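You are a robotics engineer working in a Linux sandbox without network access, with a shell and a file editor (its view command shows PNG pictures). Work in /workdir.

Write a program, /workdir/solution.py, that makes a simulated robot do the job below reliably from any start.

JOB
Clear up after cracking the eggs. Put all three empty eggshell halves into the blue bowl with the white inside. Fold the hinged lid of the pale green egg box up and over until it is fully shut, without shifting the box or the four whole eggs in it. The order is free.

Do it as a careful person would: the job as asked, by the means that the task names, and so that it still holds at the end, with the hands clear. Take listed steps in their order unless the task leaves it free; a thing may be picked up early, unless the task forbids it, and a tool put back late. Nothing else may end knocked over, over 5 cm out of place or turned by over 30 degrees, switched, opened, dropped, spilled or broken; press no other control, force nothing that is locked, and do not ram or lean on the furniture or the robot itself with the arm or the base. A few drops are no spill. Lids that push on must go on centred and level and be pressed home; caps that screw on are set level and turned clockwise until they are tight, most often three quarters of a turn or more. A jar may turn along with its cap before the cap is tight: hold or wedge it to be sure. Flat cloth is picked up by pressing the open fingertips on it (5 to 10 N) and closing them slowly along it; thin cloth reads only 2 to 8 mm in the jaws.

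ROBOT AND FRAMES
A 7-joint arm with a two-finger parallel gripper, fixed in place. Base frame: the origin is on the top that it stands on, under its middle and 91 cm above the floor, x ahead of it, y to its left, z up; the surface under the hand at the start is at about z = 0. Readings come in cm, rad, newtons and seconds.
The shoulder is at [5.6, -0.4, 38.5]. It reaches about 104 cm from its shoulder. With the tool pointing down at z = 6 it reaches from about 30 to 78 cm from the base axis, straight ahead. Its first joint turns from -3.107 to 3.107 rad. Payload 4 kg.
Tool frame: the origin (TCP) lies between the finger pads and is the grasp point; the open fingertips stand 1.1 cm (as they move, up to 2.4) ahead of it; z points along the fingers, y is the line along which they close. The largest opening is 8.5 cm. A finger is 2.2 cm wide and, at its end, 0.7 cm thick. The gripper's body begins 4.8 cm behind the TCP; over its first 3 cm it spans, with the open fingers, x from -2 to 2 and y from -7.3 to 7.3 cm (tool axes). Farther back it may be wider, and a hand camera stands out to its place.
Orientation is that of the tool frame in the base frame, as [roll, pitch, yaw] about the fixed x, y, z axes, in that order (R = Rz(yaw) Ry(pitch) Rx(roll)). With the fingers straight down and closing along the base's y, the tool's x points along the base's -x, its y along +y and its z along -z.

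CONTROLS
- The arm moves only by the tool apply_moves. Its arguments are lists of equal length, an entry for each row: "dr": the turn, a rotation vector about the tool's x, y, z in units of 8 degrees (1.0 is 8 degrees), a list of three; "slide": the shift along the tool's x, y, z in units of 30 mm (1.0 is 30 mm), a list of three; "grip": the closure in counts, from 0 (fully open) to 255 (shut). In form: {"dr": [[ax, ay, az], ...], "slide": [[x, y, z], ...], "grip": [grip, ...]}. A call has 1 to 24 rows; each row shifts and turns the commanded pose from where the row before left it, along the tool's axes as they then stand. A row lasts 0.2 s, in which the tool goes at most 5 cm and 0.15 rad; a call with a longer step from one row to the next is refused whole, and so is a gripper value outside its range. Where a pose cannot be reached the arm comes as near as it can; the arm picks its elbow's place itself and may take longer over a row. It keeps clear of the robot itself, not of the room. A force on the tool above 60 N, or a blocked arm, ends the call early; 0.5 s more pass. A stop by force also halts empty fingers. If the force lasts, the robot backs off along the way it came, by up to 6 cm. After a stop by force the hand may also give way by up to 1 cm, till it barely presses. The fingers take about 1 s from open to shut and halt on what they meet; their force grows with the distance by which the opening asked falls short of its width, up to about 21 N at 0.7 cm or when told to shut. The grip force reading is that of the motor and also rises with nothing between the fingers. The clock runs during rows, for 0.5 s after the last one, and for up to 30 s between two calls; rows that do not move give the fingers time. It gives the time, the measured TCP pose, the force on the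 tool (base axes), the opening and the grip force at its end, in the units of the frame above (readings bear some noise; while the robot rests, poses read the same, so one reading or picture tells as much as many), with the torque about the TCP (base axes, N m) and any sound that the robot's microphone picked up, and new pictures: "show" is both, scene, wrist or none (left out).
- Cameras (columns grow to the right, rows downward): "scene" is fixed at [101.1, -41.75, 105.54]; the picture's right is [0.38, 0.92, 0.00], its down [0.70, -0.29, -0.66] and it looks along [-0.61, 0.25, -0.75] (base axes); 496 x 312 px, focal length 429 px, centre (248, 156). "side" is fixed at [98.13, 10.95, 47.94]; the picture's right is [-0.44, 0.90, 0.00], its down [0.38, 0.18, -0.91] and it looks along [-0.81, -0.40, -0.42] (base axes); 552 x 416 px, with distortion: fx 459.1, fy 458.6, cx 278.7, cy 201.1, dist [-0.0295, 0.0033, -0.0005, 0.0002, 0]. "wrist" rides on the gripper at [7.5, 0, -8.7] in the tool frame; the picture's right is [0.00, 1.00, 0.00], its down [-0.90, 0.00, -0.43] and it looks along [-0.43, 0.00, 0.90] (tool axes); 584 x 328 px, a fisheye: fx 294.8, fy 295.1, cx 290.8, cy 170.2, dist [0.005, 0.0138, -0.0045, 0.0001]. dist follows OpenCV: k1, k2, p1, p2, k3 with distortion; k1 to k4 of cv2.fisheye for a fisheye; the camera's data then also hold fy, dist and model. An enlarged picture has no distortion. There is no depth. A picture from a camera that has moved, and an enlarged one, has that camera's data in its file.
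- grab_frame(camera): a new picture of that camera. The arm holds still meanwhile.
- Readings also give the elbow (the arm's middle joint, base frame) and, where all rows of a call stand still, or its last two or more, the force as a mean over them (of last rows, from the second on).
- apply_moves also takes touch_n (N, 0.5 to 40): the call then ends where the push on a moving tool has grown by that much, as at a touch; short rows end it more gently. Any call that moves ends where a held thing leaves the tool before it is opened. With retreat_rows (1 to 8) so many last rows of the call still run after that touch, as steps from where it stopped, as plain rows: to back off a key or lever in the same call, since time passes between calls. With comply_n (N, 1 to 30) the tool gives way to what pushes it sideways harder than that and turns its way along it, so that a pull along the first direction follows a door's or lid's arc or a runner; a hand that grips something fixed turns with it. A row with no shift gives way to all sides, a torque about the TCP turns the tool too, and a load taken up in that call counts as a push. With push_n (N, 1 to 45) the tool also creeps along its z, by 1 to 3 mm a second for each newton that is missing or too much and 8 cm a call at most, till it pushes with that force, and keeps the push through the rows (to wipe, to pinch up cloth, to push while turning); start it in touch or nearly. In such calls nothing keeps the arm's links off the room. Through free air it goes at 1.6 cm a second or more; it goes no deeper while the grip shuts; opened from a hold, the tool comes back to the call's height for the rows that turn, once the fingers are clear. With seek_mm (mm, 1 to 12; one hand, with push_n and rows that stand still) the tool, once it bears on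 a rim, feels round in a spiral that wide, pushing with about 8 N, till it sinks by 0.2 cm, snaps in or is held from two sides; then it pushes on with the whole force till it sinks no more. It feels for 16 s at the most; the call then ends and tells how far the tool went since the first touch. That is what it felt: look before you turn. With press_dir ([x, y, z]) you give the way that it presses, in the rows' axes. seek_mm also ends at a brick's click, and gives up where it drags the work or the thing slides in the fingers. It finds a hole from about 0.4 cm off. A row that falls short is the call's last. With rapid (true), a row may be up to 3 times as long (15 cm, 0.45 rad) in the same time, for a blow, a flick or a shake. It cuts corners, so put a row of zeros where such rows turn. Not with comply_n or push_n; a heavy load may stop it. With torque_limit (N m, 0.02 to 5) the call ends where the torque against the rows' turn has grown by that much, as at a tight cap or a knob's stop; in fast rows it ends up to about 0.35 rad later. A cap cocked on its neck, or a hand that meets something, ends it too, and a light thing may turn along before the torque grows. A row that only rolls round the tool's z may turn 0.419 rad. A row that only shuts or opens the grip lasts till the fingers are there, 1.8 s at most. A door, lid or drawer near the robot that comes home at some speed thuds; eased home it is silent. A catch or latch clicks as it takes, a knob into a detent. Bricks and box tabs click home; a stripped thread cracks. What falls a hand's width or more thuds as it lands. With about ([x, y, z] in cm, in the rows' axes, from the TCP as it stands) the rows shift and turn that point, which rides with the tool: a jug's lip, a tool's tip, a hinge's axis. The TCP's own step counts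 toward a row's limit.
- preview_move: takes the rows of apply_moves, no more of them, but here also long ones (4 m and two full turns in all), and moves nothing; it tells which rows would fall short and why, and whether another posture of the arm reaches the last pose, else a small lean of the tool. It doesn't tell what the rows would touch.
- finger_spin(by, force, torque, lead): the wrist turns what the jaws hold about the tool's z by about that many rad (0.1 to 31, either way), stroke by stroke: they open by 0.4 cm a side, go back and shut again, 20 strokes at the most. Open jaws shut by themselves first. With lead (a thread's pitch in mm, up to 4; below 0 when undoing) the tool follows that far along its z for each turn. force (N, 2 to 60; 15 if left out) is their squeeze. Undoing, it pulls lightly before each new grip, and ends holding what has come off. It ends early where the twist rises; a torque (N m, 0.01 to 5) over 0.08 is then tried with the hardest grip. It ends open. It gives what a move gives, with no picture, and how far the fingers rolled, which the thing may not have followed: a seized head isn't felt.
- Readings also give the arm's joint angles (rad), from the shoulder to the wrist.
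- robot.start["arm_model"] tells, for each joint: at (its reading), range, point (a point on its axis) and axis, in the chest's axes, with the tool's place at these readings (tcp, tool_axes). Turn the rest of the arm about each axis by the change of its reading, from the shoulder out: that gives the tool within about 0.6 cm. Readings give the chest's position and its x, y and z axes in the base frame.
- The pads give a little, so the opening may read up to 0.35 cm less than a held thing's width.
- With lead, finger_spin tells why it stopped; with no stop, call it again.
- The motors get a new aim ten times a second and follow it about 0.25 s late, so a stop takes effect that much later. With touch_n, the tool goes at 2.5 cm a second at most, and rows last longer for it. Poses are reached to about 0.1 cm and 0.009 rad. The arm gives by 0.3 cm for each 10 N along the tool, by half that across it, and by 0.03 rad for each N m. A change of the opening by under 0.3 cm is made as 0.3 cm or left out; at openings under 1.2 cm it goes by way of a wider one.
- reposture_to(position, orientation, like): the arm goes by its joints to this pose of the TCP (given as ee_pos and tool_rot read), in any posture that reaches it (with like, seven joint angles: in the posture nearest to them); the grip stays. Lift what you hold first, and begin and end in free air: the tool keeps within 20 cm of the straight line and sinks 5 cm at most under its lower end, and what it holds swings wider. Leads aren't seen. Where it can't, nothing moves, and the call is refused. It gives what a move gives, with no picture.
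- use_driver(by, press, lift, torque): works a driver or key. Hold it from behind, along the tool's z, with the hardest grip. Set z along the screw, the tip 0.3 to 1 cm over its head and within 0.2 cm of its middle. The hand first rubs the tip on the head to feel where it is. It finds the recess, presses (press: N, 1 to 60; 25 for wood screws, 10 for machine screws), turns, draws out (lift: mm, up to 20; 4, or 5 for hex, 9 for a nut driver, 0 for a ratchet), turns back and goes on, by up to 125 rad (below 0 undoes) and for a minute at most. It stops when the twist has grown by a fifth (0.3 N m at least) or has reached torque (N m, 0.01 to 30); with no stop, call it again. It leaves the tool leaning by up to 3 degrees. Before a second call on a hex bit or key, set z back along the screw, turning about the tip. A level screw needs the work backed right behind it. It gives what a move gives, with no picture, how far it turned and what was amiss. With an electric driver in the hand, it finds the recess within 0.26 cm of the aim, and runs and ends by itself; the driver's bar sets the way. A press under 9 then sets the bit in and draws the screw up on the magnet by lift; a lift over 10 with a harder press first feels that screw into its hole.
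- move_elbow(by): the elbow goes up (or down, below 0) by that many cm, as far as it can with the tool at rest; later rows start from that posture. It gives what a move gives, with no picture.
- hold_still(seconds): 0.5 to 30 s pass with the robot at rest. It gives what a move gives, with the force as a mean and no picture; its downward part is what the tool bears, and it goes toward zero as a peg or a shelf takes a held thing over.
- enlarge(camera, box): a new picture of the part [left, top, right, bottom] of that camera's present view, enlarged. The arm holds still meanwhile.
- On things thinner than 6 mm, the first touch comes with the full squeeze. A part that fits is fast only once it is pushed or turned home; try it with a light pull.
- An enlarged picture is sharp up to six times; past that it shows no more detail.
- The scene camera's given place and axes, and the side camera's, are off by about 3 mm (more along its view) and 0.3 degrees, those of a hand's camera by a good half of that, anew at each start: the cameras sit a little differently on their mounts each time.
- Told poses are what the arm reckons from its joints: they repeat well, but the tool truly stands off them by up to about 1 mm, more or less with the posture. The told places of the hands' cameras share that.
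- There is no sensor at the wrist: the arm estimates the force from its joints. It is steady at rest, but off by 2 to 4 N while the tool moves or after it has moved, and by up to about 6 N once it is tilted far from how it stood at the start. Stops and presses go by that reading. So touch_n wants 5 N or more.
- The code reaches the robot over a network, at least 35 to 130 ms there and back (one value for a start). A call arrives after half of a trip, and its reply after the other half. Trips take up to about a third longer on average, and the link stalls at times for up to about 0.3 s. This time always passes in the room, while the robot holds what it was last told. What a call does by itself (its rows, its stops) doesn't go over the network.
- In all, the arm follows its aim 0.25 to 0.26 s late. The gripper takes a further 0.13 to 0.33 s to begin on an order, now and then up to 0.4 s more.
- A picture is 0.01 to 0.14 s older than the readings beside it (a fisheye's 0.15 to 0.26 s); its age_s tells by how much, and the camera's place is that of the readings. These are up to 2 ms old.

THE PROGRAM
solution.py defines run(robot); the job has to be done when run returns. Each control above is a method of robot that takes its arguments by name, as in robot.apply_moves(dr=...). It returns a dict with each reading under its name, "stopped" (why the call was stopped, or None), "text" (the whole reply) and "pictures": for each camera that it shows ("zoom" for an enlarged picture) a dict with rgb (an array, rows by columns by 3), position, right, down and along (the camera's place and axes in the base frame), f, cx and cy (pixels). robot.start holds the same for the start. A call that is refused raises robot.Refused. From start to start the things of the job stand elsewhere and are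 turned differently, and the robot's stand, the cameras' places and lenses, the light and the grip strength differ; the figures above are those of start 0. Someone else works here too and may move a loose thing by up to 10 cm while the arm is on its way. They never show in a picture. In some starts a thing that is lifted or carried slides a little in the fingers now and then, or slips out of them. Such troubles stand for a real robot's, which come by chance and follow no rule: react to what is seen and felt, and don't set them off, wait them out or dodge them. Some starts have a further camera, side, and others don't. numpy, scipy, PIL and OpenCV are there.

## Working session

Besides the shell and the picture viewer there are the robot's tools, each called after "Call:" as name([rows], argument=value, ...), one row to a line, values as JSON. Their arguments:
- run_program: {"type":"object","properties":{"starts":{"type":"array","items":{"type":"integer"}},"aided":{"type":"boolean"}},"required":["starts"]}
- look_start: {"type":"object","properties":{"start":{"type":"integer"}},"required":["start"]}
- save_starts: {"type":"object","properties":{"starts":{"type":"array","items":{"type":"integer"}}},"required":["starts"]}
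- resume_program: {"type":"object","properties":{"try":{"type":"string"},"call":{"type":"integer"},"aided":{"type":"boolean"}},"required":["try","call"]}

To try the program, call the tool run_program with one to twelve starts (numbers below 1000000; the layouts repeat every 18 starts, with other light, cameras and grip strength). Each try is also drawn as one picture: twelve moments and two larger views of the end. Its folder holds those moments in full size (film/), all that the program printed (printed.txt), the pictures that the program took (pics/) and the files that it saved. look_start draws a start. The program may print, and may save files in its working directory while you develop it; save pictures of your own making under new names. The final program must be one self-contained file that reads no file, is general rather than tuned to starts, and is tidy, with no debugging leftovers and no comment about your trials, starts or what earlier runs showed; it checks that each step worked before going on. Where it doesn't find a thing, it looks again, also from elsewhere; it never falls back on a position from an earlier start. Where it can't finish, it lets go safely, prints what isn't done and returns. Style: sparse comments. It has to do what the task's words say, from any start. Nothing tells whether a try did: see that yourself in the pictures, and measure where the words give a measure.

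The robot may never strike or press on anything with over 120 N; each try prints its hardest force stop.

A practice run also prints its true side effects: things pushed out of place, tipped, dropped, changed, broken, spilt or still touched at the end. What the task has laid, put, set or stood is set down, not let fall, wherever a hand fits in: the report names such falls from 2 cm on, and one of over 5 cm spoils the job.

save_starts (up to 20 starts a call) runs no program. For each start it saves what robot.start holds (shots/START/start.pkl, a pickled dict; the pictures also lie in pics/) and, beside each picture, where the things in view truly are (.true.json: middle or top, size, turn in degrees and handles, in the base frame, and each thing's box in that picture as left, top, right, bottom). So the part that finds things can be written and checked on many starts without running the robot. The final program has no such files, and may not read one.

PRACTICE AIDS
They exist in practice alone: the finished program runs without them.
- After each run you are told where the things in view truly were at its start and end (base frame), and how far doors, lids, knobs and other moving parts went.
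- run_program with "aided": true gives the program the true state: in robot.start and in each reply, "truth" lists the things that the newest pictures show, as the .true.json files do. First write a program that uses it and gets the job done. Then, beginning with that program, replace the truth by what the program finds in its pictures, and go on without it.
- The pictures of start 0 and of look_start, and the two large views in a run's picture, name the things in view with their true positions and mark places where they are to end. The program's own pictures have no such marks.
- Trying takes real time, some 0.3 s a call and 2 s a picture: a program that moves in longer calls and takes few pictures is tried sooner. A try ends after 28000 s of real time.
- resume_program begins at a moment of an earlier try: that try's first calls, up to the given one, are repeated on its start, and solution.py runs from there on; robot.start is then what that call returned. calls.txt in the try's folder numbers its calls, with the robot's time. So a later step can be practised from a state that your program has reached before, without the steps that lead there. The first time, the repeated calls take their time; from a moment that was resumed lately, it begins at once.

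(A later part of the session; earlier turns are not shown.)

Call:
run_program(starts=[0,3,7,9,15,16], aided=true)

```text
start 0: the program ran to its end; ended at 272 s after 205 calls; force stops 0; side effects: none; picture: runs/011_start0/film.png
truly, at the start (base frame, cm): egg shell middle [53.5, -2.9, 3.7], turned 89.0 degrees; egg bowl middle [21.1, -23.4, 3.4], turned 89.0 degrees; egg shell middle [17.5, -12.2, 1.3], turned 98.0 degrees; egg shell middle [34.7, -11.6, 1.4], turned -18.0 degrees; egg box lid middle [39.9, -24.0, 4.1], turned to 150.0 degrees (shut 0.0, open 150.0); cane syrup bottle flip lid middle [20.5, -42.0, 17.1], turned to -0.0 degrees (shut 0.0, open 150.0); measuring jug middle [34.0, -45.0, 7.3], turned 20.0 degrees; cane syrup bottle middle [20.5, -42.0, 8.3], turned -100.0 degrees; egg middle [48.5, -29.1, 3.2], turned 144.0 degrees; egg middle [48.5, -24.0, 3.1], turned -95.0 degrees; dial middle [52.0, -42.0, 4.8], turned to 0.0 degrees (shut 0.0, open 355.0); egg middle [53.5, -29.0, 3.1], turned 85.0 degrees; kitchen roll middle [24.0, -59.0, 11.5], turned 180.0 degrees; egg middle [53.5, -24.0, 3.2], turned -155.0 degrees; egg box middle [51.0, -24.0, 1.7], turned 90.0 degrees; kitchen timer middle [52.0, -42.0, 1.7], turned -150.0 degrees
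truly, at the end (base frame, cm): egg shell middle [21.2, -20.8, 2.3], turned 3.0 degrees; egg bowl middle [21.1, -23.4, 3.4], turned 89.0 degrees; egg shell middle [19.1, -24.2, 2.2], turned -153.0 degrees; egg shell middle [23.3, -24.6, 2.2], turned 171.0 degrees; egg box lid middle [51.0, -24.0, 5.9], turned to -0.0 degrees (shut 0.0, open 150.0); cane syrup bottle flip lid middle [20.5, -42.0, 17.1], turned to -0.0 degrees (shut 0.0, open 150.0); cane syrup bottle middle [20.5, -42.0, 8.3], turned -100.0 degrees; kitchen roll middle [24.0, -59.0, 11.5], turned 180.0 degrees; measuring jug middle [34.0, -45.0, 7.3], turned 20.0 degrees
truly, parts that move: egg box lid turns from 0 (shut) to 150 (open) degrees: 150 at the start, -0 to 150 on the way, -0 at the end; cane syrup bottle flip lid turns from 0 (shut) to 150 (open) degrees: -0 at the start, -0 to -0 on the way, -0 at the end; dial turns from 0 (shut) to 355 (open) degrees: 0 at the start, 0 to 0 on the way, 0 at the end; waffle iron lid turns from 0 (shut) to 122 (open) degrees: 122 at the start, 122 to 122 on the way, 122 at the end

start 3: the program ran to its end; ended at 267 s after 207 calls; force stops 0; side effects: egg shell was pushed out of place; picture: runs/011_start3/film.png
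truly, at the start (base frame, cm): egg shell middle [43.8, -4.4, 3.7], turned -118.0 degrees; egg bowl middle [15.1, -23.3, 3.4], turned -137.0 degrees; egg shell middle [17.6, 3.5, 1.3], turned 4.0 degrees; egg shell middle [16.1, -5.3, 1.4], turned -83.0 degrees; egg box lid middle [39.8, -24.0, 4.1], turned to 150.0 degrees (shut 0.0, open 150.0); waffle iron lid middle [55.0, 21.5, 19.5], turned to 122.0 degrees (shut 0.0, open 122.0); cutting board middle [51.5, 3.8, 1.1], turned 178.0 degrees; dishcloth middle [49.8, 10.1, 2.8], its own corners [[57.8, 17.1, 2.5], [42.8, 17.8, 2.5], [42.4, 17.2, 3.1], [57.5, 16.9, 3.1]], 53% lying open; egg middle [48.5, -24.0, 3.1], turned -95.0 degrees; egg middle [53.5, -24.0, 3.2], turned -155.0 degrees; egg box middle [51.0, -24.0, 1.7], turned 90.0 degrees; waffle iron plug middle [76.5, -14.7, 6.2], turned 180.0 degrees; egg middle [48.5, -29.1, 3.2], turned 144.0 degrees; waffle iron cord middle [69.3, 7.4, 0.5]; egg middle [53.4, -29.1, 3.1], turned 85.0 degrees
truly, at the end (base frame, cm): egg shell middle [14.2, -21.5, 2.2], turned -126.0 degrees; egg bowl middle [15.1, -23.3, 3.4], turned -137.0 degrees; egg shell middle [13.8, -25.2, 2.2], turned 53.0 degrees; egg box lid middle [51.0, -24.0, 5.9], turned to -0.0 degrees (shut 0.0, open 150.0); waffle iron lid middle [55.0, 21.5, 19.5], turned to 122.0 degrees (shut 0.0, open 122.0); dishcloth middle [49.8, 10.1, 2.8], its own corners [[57.8, 17.1, 2.5], [42.8, 17.8, 2.5], [42.4, 17.2, 3.1], [57.5, 16.9, 3.1]], 53% lying open; paper towel middle [32.9, 23.3, 0.0], its own corners [[38.5, 38.2, 0.0], [23.7, 36.2, 0.0], [27.3, 8.5, 0.0], [42.2, 10.5, 0.0]], 100% lying open; batter ladle middle [20.3, 23.5, 3.0], turned -90.0 degrees; cutting board middle [51.5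, 3.8, 1.1], turned 178.0 degrees
truly, parts that move: egg box lid turns from 0 (shut) to 150 (open) degrees: 150 at the start, -0 to 150 on the way, -0 at the end; waffle iron lid turns from 0 (shut) to 122 (open) degrees: 122 at the start, 122 to 122 on the way, 122 at the end; cane syrup bottle flip lid turns from 0 (shut) to 150 (open) degrees: -0 at the start, -0 to -0 on the way, -0 at the end; dial turns from 0 (shut) to 355 (open) degrees: 0 at the start, 0 to 0 on the way, 0 at the end

start 7: the program crashed; ended at 361 s after 286 calls; force stops 0; side effects: none; picture: runs/011_start7/film.png
truly, at the start (base frame, cm): egg shell middle [34.1, -44.9, 3.7], turned 49.0 degrees; egg bowl middle [0.0, -33.4, 3.4], turned -42.0 degrees; egg shell middle [5.3, -22.7, 1.3], turned -41.0 degrees; egg shell middle [18.1, -25.9, 1.4], turned 70.0 degrees; egg box lid middle [11.2, -45.2, 4.1], turned to 150.0 degrees (shut 0.0, open 150.0); cane syrup bottle flip lid middle [-15.2, -44.2, 17.1], turned to -0.0 degrees (shut 0.0, open 150.0); measuring jug middle [-7.8, -55.9, 7.3], turned -25.0 degrees; cane syrup bottle middle [-15.2, -44.2, 8.3], turned -145.0 degrees; kitchen roll middle [-24.7, -58.7, 11.5], turned 135.0 degrees; dial middle [7.1, -66.5, 4.8], turned to 0.0 degrees (shut 0.0, open 355.0); egg middle [13.7, -54.8, 3.2], turned 99.0 degrees; lid middle [-7.8, -77.1, 9.5], turned 145.0 degrees; egg middle [17.3, -51.3, 3.1], turned -140.0 degrees; kitchen timer middle [7.1, -66.5, 1.7], turned 165.0 degrees; egg middle [17.3, -58.3, 3.1], turned 40.0 degrees; egg box middle [19.1, -53.0, 1.7], turned 45.0 degrees
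truly, at the end (base frame, cm): egg shell middle [2.3, -32.4, 2.4], turned -71.0 degrees; egg bowl middle [-0.1, -33.3, 3.4], turned -41.0 degrees; egg shell middle [-1.1, -34.2, 2.3], turned 59.0 degrees; egg shell middle [-1.0, -30.9, 2.2], turned 63.0 degrees; egg box lid middle [19.1, -53.1, 5.9], turned to -0.0 degrees (shut 0.0, open 150.0); waffle iron lid middle [54.1, -23.7, 19.5], turned to 122.0 degrees (shut 0.0, open 122.0); waffle iron middle [70.4, -7.4, 4.7], turned 135.0 degrees; paper towel middle [39.8, -6.8, 0.0], its own corners [[54.2, -0.2, 0.0], [42.3, 8.9, 0.0], [25.3, -13.3, 0.0], [37.2, -22.4, 0.0]], 100% lying open; batter bowl middle [51.8, 14.4, 4.5], turned 135.0 degrees; dishcloth middle [42.3, -28.1, 2.8], its own corners [[53.0, -28.8, 2.5], [42.8, -17.6, 2.5], [42.2, -17.8, 3.1], [52.6, -28.7, 3.1]], 53% lying open; batter ladle middle [31.0, 2.3, 3.0], turned -135.0 degrees; cutting board middle [39.1, -33.7, 1.1], turned 133.0 degrees; waffle iron cord middle [54.2, -43.7, 0.5]
truly, parts that move: egg box lid turns from 0 (shut) to 150 (open) degrees: 150 at the start, -0 to 150 on the way, -0 at the end; cane syrup bottle flip lid turns from 0 (shut) to 150 (open) degrees: -0 at the start, -0 to -0 on the way, -0 at the end; dial turns from 0 (shut) to 355 (open) degrees: 0 at the start, 0 to 0 on the way, 0 at the end; waffle iron lid turns from 0 (shut) to 122 (open) degrees: 122 at the start, 122 to 122 on the way, 122 at the end
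Trying again: the fingers met something beside the shell
Trying again: the arm fell short
Traceback (most recent call last):
  File "solution.py", line 745, in run
    _run(_Robot(robot))
    ~~~~^^^^^^^^^^^^^^^
  File "solution.py", line 698, in run
    Job(robot).work()
    ~~~~~~~~~~~~~~~^^
  File "solution.py", line 682, in work
    scene = self.survey()
  File "solution.py", line 607, in survey
    self.rise()
    ~~~~~~~~~^^
  File "solution.py", line 597, in rise
    arm.go(drawn_back(arm.pose, 5), above(arm.pose))
    ~~~~~~^^^^^^^^^^^^^^^^^^^^^^^^^^^^^^^^^^^^^^^^^^
  File "solution.py", line 529, in go
    raise Stuck(stopped or "the arm fell short")
<run_path>.Stuck: the arm fell short

start 9: the program ran to its end; ended at 251 s after 201 calls; force stops 0; side effects: none; picture: runs/011_start9/film.png
truly, at the start (base frame, cm): egg shell middle [48.9, -7.7, 3.7], turned -43.0 degrees; egg bowl middle [13.1, -23.6, 3.4], turned 115.0 degrees; egg shell middle [29.7, -17.4, 1.3], turned -82.0 degrees; egg shell middle [26.4, -24.6, 1.4], turned -2.0 degrees; egg box lid middle [34.8, -29.0, 4.1], turned to 150.0 degrees (shut 0.0, open 150.0); cane syrup bottle flip lid middle [15.4, -47.0, 17.1], turned to -0.0 degrees (shut 0.0, open 150.0); measuring jug middle [29.0, -50.0, 7.3], turned 20.0 degrees; cane syrup bottle middle [15.5, -47.0, 8.3], turned -100.0 degrees; kitchen roll middle [19.0, -64.0, 11.5], turned 180.0 degrees; dial middle [47.0, -47.0, 4.8], turned to 0.0 degrees (shut 0.0, open 355.0); egg middle [43.5, -34.1, 3.2], turned 144.0 degrees; egg middle [43.5, -29.0, 3.1], turned -95.0 degrees; kitchen timer middle [47.0, -47.0, 1.7], turned -150.0 degrees; egg middle [48.4, -34.1, 3.1], turned 85.0 degrees; lid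 middle [44.0, -65.0, 9.5], turned -170.0 degrees; egg box middle [46.0, -29.0, 1.7], turned 90.0 degrees
truly, at the end (base frame, cm): egg shell middle [11.7, -21.7, 2.3], turned -110.0 degrees; egg bowl middle [13.1, -23.6, 3.4], turned 115.0 degrees; egg shell middle [15.1, -23.5, 2.1], turned -179.0 degrees; egg shell middle [12.0, -25.5, 2.2], turned 51.0 degrees; egg box lid middle [46.0, -29.0, 5.9], turned to -0.0 degrees (shut 0.0, open 150.0); waffle iron lid middle [50.0, 16.5, 19.5], turned to 122.0 degrees (shut 0.0, open 122.0); dishcloth middle [44.8, 5.1, 2.8], its own corners [[52.8, 12.1, 2.5], [37.8, 12.8, 2.5], [37.4, 12.2, 3.1], [52.5, 11.9, 3.1]], 53% lying open; paper towel middle [27.9, 18.3, 0.0], its own corners [[33.5, 33.2, 0.0], [18.7, 31.2, 0.0], [22.3, 3.5, 0.0], [37.2, 5.5, 0.0]], 100% lying open; cutting board middle [46.5, -1.2, 1.1], turned 178.0 degrees; batter ladle middle [15.3, 18.5, 3.0], turned -90.0 degrees; waffle iron middle [50.0, 39.5, 4.7], turned 180.0 degrees
truly, parts that move: egg box lid turns from 0 (shut) to 150 (open) degrees: 150 at the start, -0 to 150 on the way, -0 at the end; cane syrup bottle flip lid turns from 0 (shut) to 150 (open) degrees: -0 at the start, -0 to -0 on the way, -0 at the end; dial turns from 0 (shut) to 355 (open) degrees: 0 at the start, 0 to 0 on the way, 0 at the end; waffle iron lid turns from 0 (shut) to 122 (open) degrees: 122 at the start, 122 to 122 on the way, 122 at the end

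start 15: the program ran to its end; ended at 261 s after 202 calls; force stops 0; side effects: none; picture: runs/011_start15/film.png
truly, at the start (base frame, cm): egg shell middle [48.3, -8.8, 3.7], turned 93.0 degrees; egg bowl middle [17.0, -32.0, 3.4], turned 180.0 degrees; egg shell middle [13.7, -10.9, 1.3], turned 109.0 degrees; egg shell middle [30.2, -18.4, 1.4], turned 138.0 degrees; egg box lid middle [34.8, -29.0, 4.1], turned to 150.0 degrees (shut 0.0, open 150.0); egg middle [43.5, -29.0, 3.1], turned -95.0 degrees; egg middle [48.5, -29.0, 3.2], turned -155.0 degrees; egg box middle [46.0, -29.0, 1.7], turned 90.0 degrees; egg middle [43.5, -34.1, 3.2], turned 144.0 degrees; waffle iron lid middle [50.0, 16.5, 19.5], turned to 122.0 degrees (shut 0.0, open 122.0); egg middle [48.4, -34.1, 3.1], turned 85.0 degrees; cutting board middle [46.5, -1.2, 1.1], turned 178.0 degrees; dishcloth middle [44.8, 5.1, 2.8], its own corners [[52.8, 12.1, 2.5], [37.8, 12.8, 2.5], [37.4, 12.2, 3.1], [52.5, 11.9, 3.1]], 53% lying open; waffle iron plug middle [71.5, -19.7, 6.2], turned 180.0 degrees
truly, at the end (base frame, cm): egg shell middle [17.8, -29.6, 2.3], turned 5.0 degrees; egg bowl middle [17.0, -32.0, 3.4], turned 180.0 degrees; egg shell middle [15.1, -32.3, 2.2], turned 138.0 degrees; egg shell middle [18.8, -33.5, 2.2], turned -15.0 degrees; egg box lid middle [46.0, -29.0, 5.9], turned to -0.0 degrees (shut 0.0, open 150.0); cane syrup bottle flip lid middle [15.4, -47.0, 17.1], turned to -0.0 degrees (shut 0.0, open 150.0); cane syrup bottle middle [15.5, -47.0, 8.3], turned -100.0 degrees; measuring jug middle [29.0, -50.0, 7.3], turned 20.0 degrees; kitchen roll middle [19.0, -64.0, 11.5], turned 180.0 degrees
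truly, parts that move: egg box lid turns from 0 (shut) to 150 (open) degrees: 150 at the start, -0 to 150 on the way, -0 at the end; waffle iron lid turns from 0 (shut) to 122 (open) degrees: 122 at the start, 122 to 122 on the way, 122 at the end; cane syrup bottle flip lid turns from 0 (shut) to 150 (open) degrees: -0 at the start, -0 to -0 on the way, -0 at the end; dial turns from 0 (shut) to 355 (open) degrees: 0 at the start, 0 to 0 on the way, 0 at the end

start 16: the program ran to its end; ended at 325 s after 241 calls; force stops 0; side effects: egg shell was pushed out of place; picture: runs/011_start16/film.png
truly, at the start (base frame, cm): egg shell middle [51.3, -7.7, 3.7], turned -83.0 degrees; egg bowl middle [27.2, -24.4, 3.4], turned -111.0 degrees; egg shell middle [36.9, -10.9, 1.3], turned 22.0 degrees; egg shell middle [23.9, -2.9, 1.4], turned 150.0 degrees; egg box lid middle [39.9, -24.0, 4.1], turned to 150.0 degrees (shut 0.0, open 150.0); cane syrup bottle flip lid middle [20.5, -42.0, 17.1], turned to -0.0 degrees (shut 0.0, open 150.0); cane syrup bottle middle [20.5, -42.0, 8.3], turned -100.0 degrees; kitchen roll middle [24.0, -59.0, 11.5], turned 180.0 degrees; measuring jug middle [34.0, -45.0, 7.3], turned 20.0 degrees; lid middle [49.0, -60.0, 9.5], turned -170.0 degrees; dial middle [52.0, -42.0, 4.8], turned to 0.0 degrees (shut 0.0, open 355.0)
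truly, at the end (base frame, cm): egg shell middle [25.4, -25.2, 2.2], turned -176.0 degrees; egg bowl middle [27.2, -24.4, 3.4], turned -111.0 degrees; egg shell middle [29.8, -24.8, 2.2], turned -148.0 degrees; egg box lid middle [51.0, -24.0, 5.9], turned to -0.0 degrees (shut 0.0, open 150.0); waffle iron lid middle [55.0, 21.5, 19.5], turned to 122.0 degrees (shut 0.0, open 122.0); dishcloth middle [49.8, 10.1, 2.8], its own corners [[57.8, 17.1, 2.5], [42.8, 17.8, 2.5], [42.4, 17.2, 3.1], [57.5, 16.9, 3.1]], 53% lying open; paper towel middle [32.9, 23.3, 0.0], its own corners [[38.5, 38.2, 0.0], [23.6, 36.2, 0.0], [27.3, 8.5, 0.0], [42.2, 10.5, 0.0]], 100% lying open; batter ladle middle [20.3, 23.5, 3.0], turned -90.0 degrees; cutting board middle [51.5, 3.8, 1.1], turned 178.0 degrees
truly, parts that move: egg box lid turns from 0 (shut) to 150 (open) degrees: 150 at the start, -0 to 150 on the way, -0 at the end; cane syrup bottle flip lid turns from 0 (shut) to 150 (open) degrees: -0 at the start, -0 to -0 on the way, -0 at the end; dial turns from 0 (shut) to 355 (open) degrees: 0 at the start, 0 to 0 on the way, 0 at the end; waffle iron lid turns from 0 (shut) to 122 (open) degrees: 122 at the start, 122 to 122 on the way, 122 at the end
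```

```bash
cd /workdir; ls; ls dev runs; wc -l dev/s*.py
```

```text
__pycache__
dev
pics
runs
shots
solution.py
start0
dev:
cam.py
e1.py
e2.py
e3.py
e4.py
e5.py
e6.py
ed.py
lib0.py
m_scene0.png
m_scene1.png
m_scene2.png
m_side0.png
m_side1.png
m_side2.png
m_wrist0.png
m_wrist1.png
m_wrist2.png
mk.sh
mont.py
p1.py
p2.py
p3.py
rl.py
s1_vision.py
s2_plan.py
s3_job.py
s9_debug.py
t1.py
t2.py
t3.py
t4.py
truth.py
v.png

runs:
003_start4
004_start2
005_start0
005_start1
005_start15
005_start35
005_start7
005_start9
006_start3
007_start3
008_start0
009_start0
009_start35
010_start0
010_start11
010_start2
010_start3
010_start5
010_start8
011_start0
011_start15
011_start16
011_start3
011_start7
011_start9
  276 dev/s1_vision.py
  209 dev/s2_plan.py
  213 dev/s3_job.py
   47 dev/s9_debug.py
  745 total
```

```bash
cd /workdir; cat dev/s1_vision.py
```

```text
"""Shuts the egg box and puts three eggshell halves into the blue bowl. Lengths in cm, angles in degrees."""
from collections import namedtuple
from itertools import product

import cv2
import numpy as np
from scipy.spatial.transform import Rotation

UP = np.array([0.0, 0.0, 1.0])

SHELLS, SHELL_R, SHELL_H = 3, 2.0, 2.5
BOWL_R, BOWL_H, BOWL_FLOOR = 7.4, 6.7, 0.8
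BOWL_WALL = np.array([[0, 0.65], [3.3, 0.65], [5.25, 2.5], [6.6, 4.5], [7.3, 6.6]])
BOX_DEPTH, BOX_HALF, HINGE_Z, LID_H, LID_TAPER, LID_OPEN = 10.4, 7.65, 3.5, 3.4, 0.9, 150.0
CUP_R, CUPS = 2.3, np.array(list(product((2.75, 7.75), (-5.05, 0, 5.05), (-0.1,))))

Box = namedtuple("Box", "x y yaw lid")  # middle of the hinge, heading of the front, angle of the lid


def heading(angle):
    a = np.radians(angle)
    return np.stack([np.cos(a), np.sin(a), 0 * a], -1)


def span(half, step):
    n = round(half / step)
    return np.arange(-n, n + 1) * step


def lattice(centre, half, step, z):
    x, y = np.meshgrid(centre[0] + span(half, step), centre[1] + span(half, step))
    return np.stack([x, y, np.full_like(x, z)], -1).astype(np.float32)


def apart(a, b):
    return np.linalg.norm(np.asarray(a)[..., :2] - np.asarray(b)[..., :2], axis=-1)


def circle(radius):
    return radius * heading(np.arange(0, 360, 7.5))


def box_frame(box, lid):
    """Origin and axes (rows: away from the hinge, along it, up) of the tray, or of the lid at an angle."""
    front, c, s = heading(box.yaw), np.cos(np.radians(lid)), np.sin(np.radians(lid))
    return np.array([box.x, box.y, HINGE_Z]), np.array([c * front + s * UP, np.cross(UP, front), c * UP - s * front])


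def from_box(box, points, lid=0.0):
    origin, axes = box_frame(box, lid)
    return origin + np.asarray(points) @ axes


def to_box(box, points, lid=0.0):
    origin, axes = box_frame(box, lid)
    return (points - origin) @ axes.T


def lid_outline(height):
    """The lid's rounded outline at a height over its rim."""
    around = circle(1.0) @ Rotation.from_euler("z", 3, degrees=True).as_matrix()
    half = np.array([BOX_DEPTH / 2, BOX_HALF, 0]) - LID_TAPER * height / LID_H
    return half * around / ((around ** 8).sum(-1, keepdims=True)) ** (1 / 8) + [BOX_DEPTH / 2, 0, height]


# ---- Seeing. A view is a list of pictures from one place, the finest last.

def project(picture, points):
    d = np.float32(points) - np.float32(picture["position"])
    x, y, z = (d @ np.float32(picture[axis]) for axis in ("right", "down", "along"))
    if picture.get("model") == "fisheye":
        r = np.hypot(x, y) + 1e-6
        t = np.arctan2(r, z)
        scale = t * np.polyval(np.float32([*picture["dist"][::-1], 1]), t * t) / r
    else:
        scale = 1 / np.maximum(z, 1e-3)
    return np.stack([picture["f"] * x * scale + picture["cx"],
                     picture.get("fy", picture["f"]) * y * scale + picture["cy"]], -1).astype(np.float32)


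def sample(view, points, step):
    """Log colours at a sheet of points that lie a step apart, and which of them are in view."""
    colour, seen = np.zeros(points.shape, np.float32), np.zeros(points.shape[:2], bool)
    for picture in view:
        pixels = project(picture, points) - 0.5
        height, width = picture["rgb"].shape[:2]
        inside = cv2.inRange(pixels, (2, 2), (width - 3, height - 3)) > 0
        if inside.any():
            blur = max(0.6, 0.35 * step * picture["f"] / (picture["position"][2] - points[0, 0, 2]))
            image = cv2.GaussianBlur(np.log(picture["rgb"].astype(np.float32) + 8), (0, 0), float(blur))
            colour[inside] = cv2.remap(image, pixels, None, cv2.INTER_LINEAR)[inside]
            seen |= inside
    return colour, seen


def tint(colour):
    """Redness and yellowness, whatever the brightness."""
    return colour[..., :2] - colour[..., 1:]


def smooth(image, sigma):
    return cv2.GaussianBlur(image, (0, 0), sigma)


class Flat:
    """A view laid on a level plane, with its edges as doubled angles."""

    def __init__(self, view, centre, half, step, z):
        points = lattice(centre, half, step, z)
        self.eye, self.corner, self.step, self.z = np.float32(view[0]["position"]), points[0, 0, :2], step, z
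        self.colour, self.seen = sample(view, points, step)
        dx, dy = (cv2.Sobel(self.colour, -1, i, 1 - i) / 8 for i in (1, 0))
        edges = np.stack([(dx * dx - dy * dy).mean(-1), (2 * dx * dy).mean(-1)], -1)
        edges /= np.linalg.norm(edges, axis=-1, keepdims=True) + 0.025 ** 2
        self.edges = smooth(edges * cv2.erode(self.seen.astype(np.uint8), np.ones((3, 3)))[..., None], 0.6)

    def pixels(self, points):
        stretch = (self.eye[2] - self.z) / (self.eye[2] - points[..., 2:])
        return np.float32((self.eye[:2] + (points[..., :2] - self.eye[:2]) * stretch - self.corner) / self.step)

    def read(self, image, points):
        pixels = self.pixels(points).reshape(-1, points.shape[-2], 2)
        values = cv2.remap(np.asarray(image, np.float32), pixels, None, cv2.INTER_LINEAR)
        return values.reshape(points.shape[:-1] + image.shape[2:])

    def tints(self, points):
        return tint(self.read(self.colour, points))

    def follows(self, curves):
        """How well the edges follow closed curves, 1 at best."""
        pixels = self.pixels(curves)
        dx, dy = np.moveaxis(np.roll(pixels, 1, -2) - np.roll(pixels, -1, -2), -1, 0)
        edges = self.read(self.edges, curves)
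        return ((edges[..., 0] * (dy * dy - dx * dx) - edges[..., 1] * 2 * dx * dy) / (dx * dx + dy * dy + 1e-6)).mean(-1)

    def rings(self, radius):
        """The same for a circle about every point of the plane."""
        x, y = np.meshgrid(*[span(radius + 2 * self.step, self.step)] * 2)
        band, angle = np.exp(-2 * ((np.hypot(x, y) - radius) / self.step) ** 2), 2 * np.arctan2(y, x)
        return sum(cv2.filter2D(self.edges[..., i], -1, np.float32(band * wave(angle) / band.sum()),
                                borderType=cv2.BORDER_CONSTANT) for i, wave in enumerate((np.cos, np.sin)))


def best_views(scores, count=3):
    return np.sort(scores, 0)[-count:].mean(0)


def climb(score, guess, reach, count):
    """The arguments within reach of a guess that score highest, by ever finer grids."""
    offsets = np.array(list(product(*[np.linspace(-r, r, count if r else 1) for r in reach])))
    for shrink in (1, 0.4, 0.15):
        trials = guess + shrink * offsets
        guess = trials[np.argmax(score(trials))]
    return guess


Ring = namedtuple("Ring", "middle score flats")


def find_rings(views, flats, radius, heights, centre, half, count):
    """The best level circles that the views agree on, each with the flats that show it best."""
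    step = flats[0].step
    votes = [cv2.dilate(flat.rings(radius), np.ones((3, 3))) for flat in flats]
    points = lattice(centre, half, 2 * step, 0)
    scores = np.array([best_views([f.read(v, points + np.float32(z * UP)) for f, v in zip(flats, votes)]) for z in heights])
    levels, scores = scores.argmax(0), scores.max(0)
    rings = []
    for _ in range(count):
        peak = np.unravel_index(scores.argmax(), scores.shape)
        guess = points[peak] + heights[levels[peak]] * UP
        scores[apart(points, guess) < 3] = -1
        near = [Flat(view, guess, radius + 1.5, 0.07, guess[2]) for view in views]
        middle = climb(lambda trials: sum(f.follows(trials[:, None] + circle(radius)) for f in near),
                       guess, (4 * step, 4 * step, 1.0 * (len(heights) > 1)), 9)
        fits = [f.follows(middle + circle(radius)) for f in near]
        rings.append(Ring(middle, best_views(fits), [near[i] for i in np.argsort(fits)[-3:]]))
    return sorted(rings, key=lambda ring: -ring.score)


def ring_tints(ring, radii):
    """Tints about a ring's middle: views by radii by angles."""
    return np.array([flat.tints(ring.middle + np.array([circle(r) for r in radii])) for flat in ring.flats])


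def middle_tint(tints):
    return np.median(np.reshape(tints, (-1, 2)), 0)


class Counter:
    """Where the counter is bare, which is where its grain matches between views, and its tint there."""
    STEP = 0.2

    def __init__(self, views, centre, half):
        flats = [Flat(view, centre, half, self.STEP, 0.0) for view in views]
        self.points, self.bare, tints = lattice(centre, half, self.STEP, 0), np.zeros(flats[0].seen.shape, np.uint8), []
        for pair in zip(flats, flats[1:]):
            way = (pair[1].eye - pair[0].eye)[1::-1] / apart(pair[1].eye, pair[0].eye)
            a, b = (np.clip(np.dstack(np.gradient(smooth(f.colour.mean(-1), 0.8))) @ way, -0.04, 0.04) for f in pair)
            match = 2 * smooth(a * b, 3) / (smooth(a * a + b * b, 3) + 0.006 ** 2)
            match = cv2.morphologyEx(np.uint8((match > 0.6) & pair[0].seen & pair[1].seen), cv2.MORPH_OPEN, np.ones((9, 9)))
            self.bare |= match
            tints.append(tint(pair[0].colour[match > 0]))
        self.tint = middle_tint(np.vstack(tints))


def box_curves(box):
    lid = [from_box(box, lid_outline(0), box.lid)]
    if box.lid > 90:
        return np.array(3 * lid + [from_box(box, cup + circle(CUP_R)) for cup in CUPS])
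    return np.array(lid + [from_box(box, lid_outline(LID_H), box.lid)])


def fit_box(views, box):
    """The box near a guess, and how well it fits."""
    flats = [Flat(view, (box.x, box.y), 17, 0.12, HINGE_Z) for view in views]

    def fits(trials):
        curves = np.array([box_curves(Box(*trial, box.lid)) for trial in trials])
        return best_views([flat.follows(curves).mean(-1) for flat in flats])

    pose = climb(fits, np.array(box[:3]), (0.6, 0.6, 4), 7)
    return Box(*pose, box.lid), fits([pose])[0]


def find_open_box(views, flats, centre, half):
    """By the pattern of its six cups; the lid tells its back from its front."""
    step, offsets = 0.2, CUPS - CUPS.mean(0)
    points = lattice(centre, half, step, HINGE_Z)
    votes = best_views([f.read(cv2.dilate(f.rings(CUP_R), np.ones((5, 5))), points) for f in flats])
    guesses = []
    for yaw in range(0, 180, 3):
        shifts = np.round(from_box(Box(0, 0, yaw, 0), offsets) / step).astype(int)
        total = sum(np.roll(votes, (-dy, -dx), (0, 1)) for dx, dy, _ in shifts)
        guesses.append((total.max(), yaw, points.reshape(-1, 3)[total.argmax()]))
    _, yaw, middle = max(guesses, key=lambda guess: guess[0])
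    boxes = [Box(*(middle - CUPS[:, 0].mean() * heading(front))[:2], front, LID_OPEN) for front in (yaw, yaw - 180)]
    return max((fit_box(views, box) for box in boxes), key=lambda fit: fit[1])


def lid_gap(views, box):
    """The slope at which the print on a nearly shut lid looks the same in the nearest views, and how alike it looks."""
    top, middle = lattice((0, 0), 6.0, 0.08, 0)[:, 28:-28], from_box(box, (BOX_DEPTH / 2, 0, LID_H))
    nearest = sorted(views, key=lambda view: apart(view[0]["position"], middle))[:3]
    flats = [Flat(view, middle, 10, 0.08, middle[2]) for view in nearest]
    prints = [smooth(flat.colour, 0.8) - smooth(flat.colour, 3) for flat in flats]

    def match(slope, lift):
        points = from_box(box, top, slope) - from_box(box, (0, 0, 0)) + middle + lift * UP
        grain = np.array([flat.read(image, points).ravel() for flat, image in zip(flats, prints)])
        grain /= np.linalg.norm(grain, axis=1, keepdims=True) + 1e-6
        return (grain[1:] @ grain[0]).mean()

    slope, lift = climb(lambda trials: [match(*trial) for trial in trials], np.array([6, 0.6]), (12, 1.5), 13)
    return slope, match(slope, lift)


def find_bowl(views, centre, half, counter_tint):
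    """The middle of the rim of the bowl that is blue outside and white inside, or None."""
    flats = [Flat(view, centre, half + BOWL_R, 0.15, BOWL_H) for view in views]
    for ring in find_rings(views, flats, BOWL_R, [BOWL_H], centre, half, 3):
        inside = middle_tint(ring_tints(ring, (5, 6))) - counter_tint
        rim = (ring_tints(ring, np.arange(7.1, 7.9, 0.1)) - counter_tint).sum(-1).min(1)
        if ring.score > 0.35 and inside[1] < -0.1 and np.percentile(rim, 20) < -0.4:
            return ring.middle
    return None


def find_shells(views, flats, heights, centre, half, count, counter_tint):
    """Rims of shells, the surest first. The inside of a shell has about the counter's tint."""
    shells = []
    for ring in find_rings(views, flats, SHELL_R, heights, centre, half, count):
        redness, yellowness = middle_tint(ring_tints(ring, (0.5, 1.0, 1.4))) - counter_tint
        alone = all(apart(ring.middle, other.middle) > 3.3 for other in shells)
        if ring.score > 0.38 and -0.08 < redness < 0.3 and -0.15 < yellowness < 0.5 and alone:
            shells.append(ring)
    return shells
```

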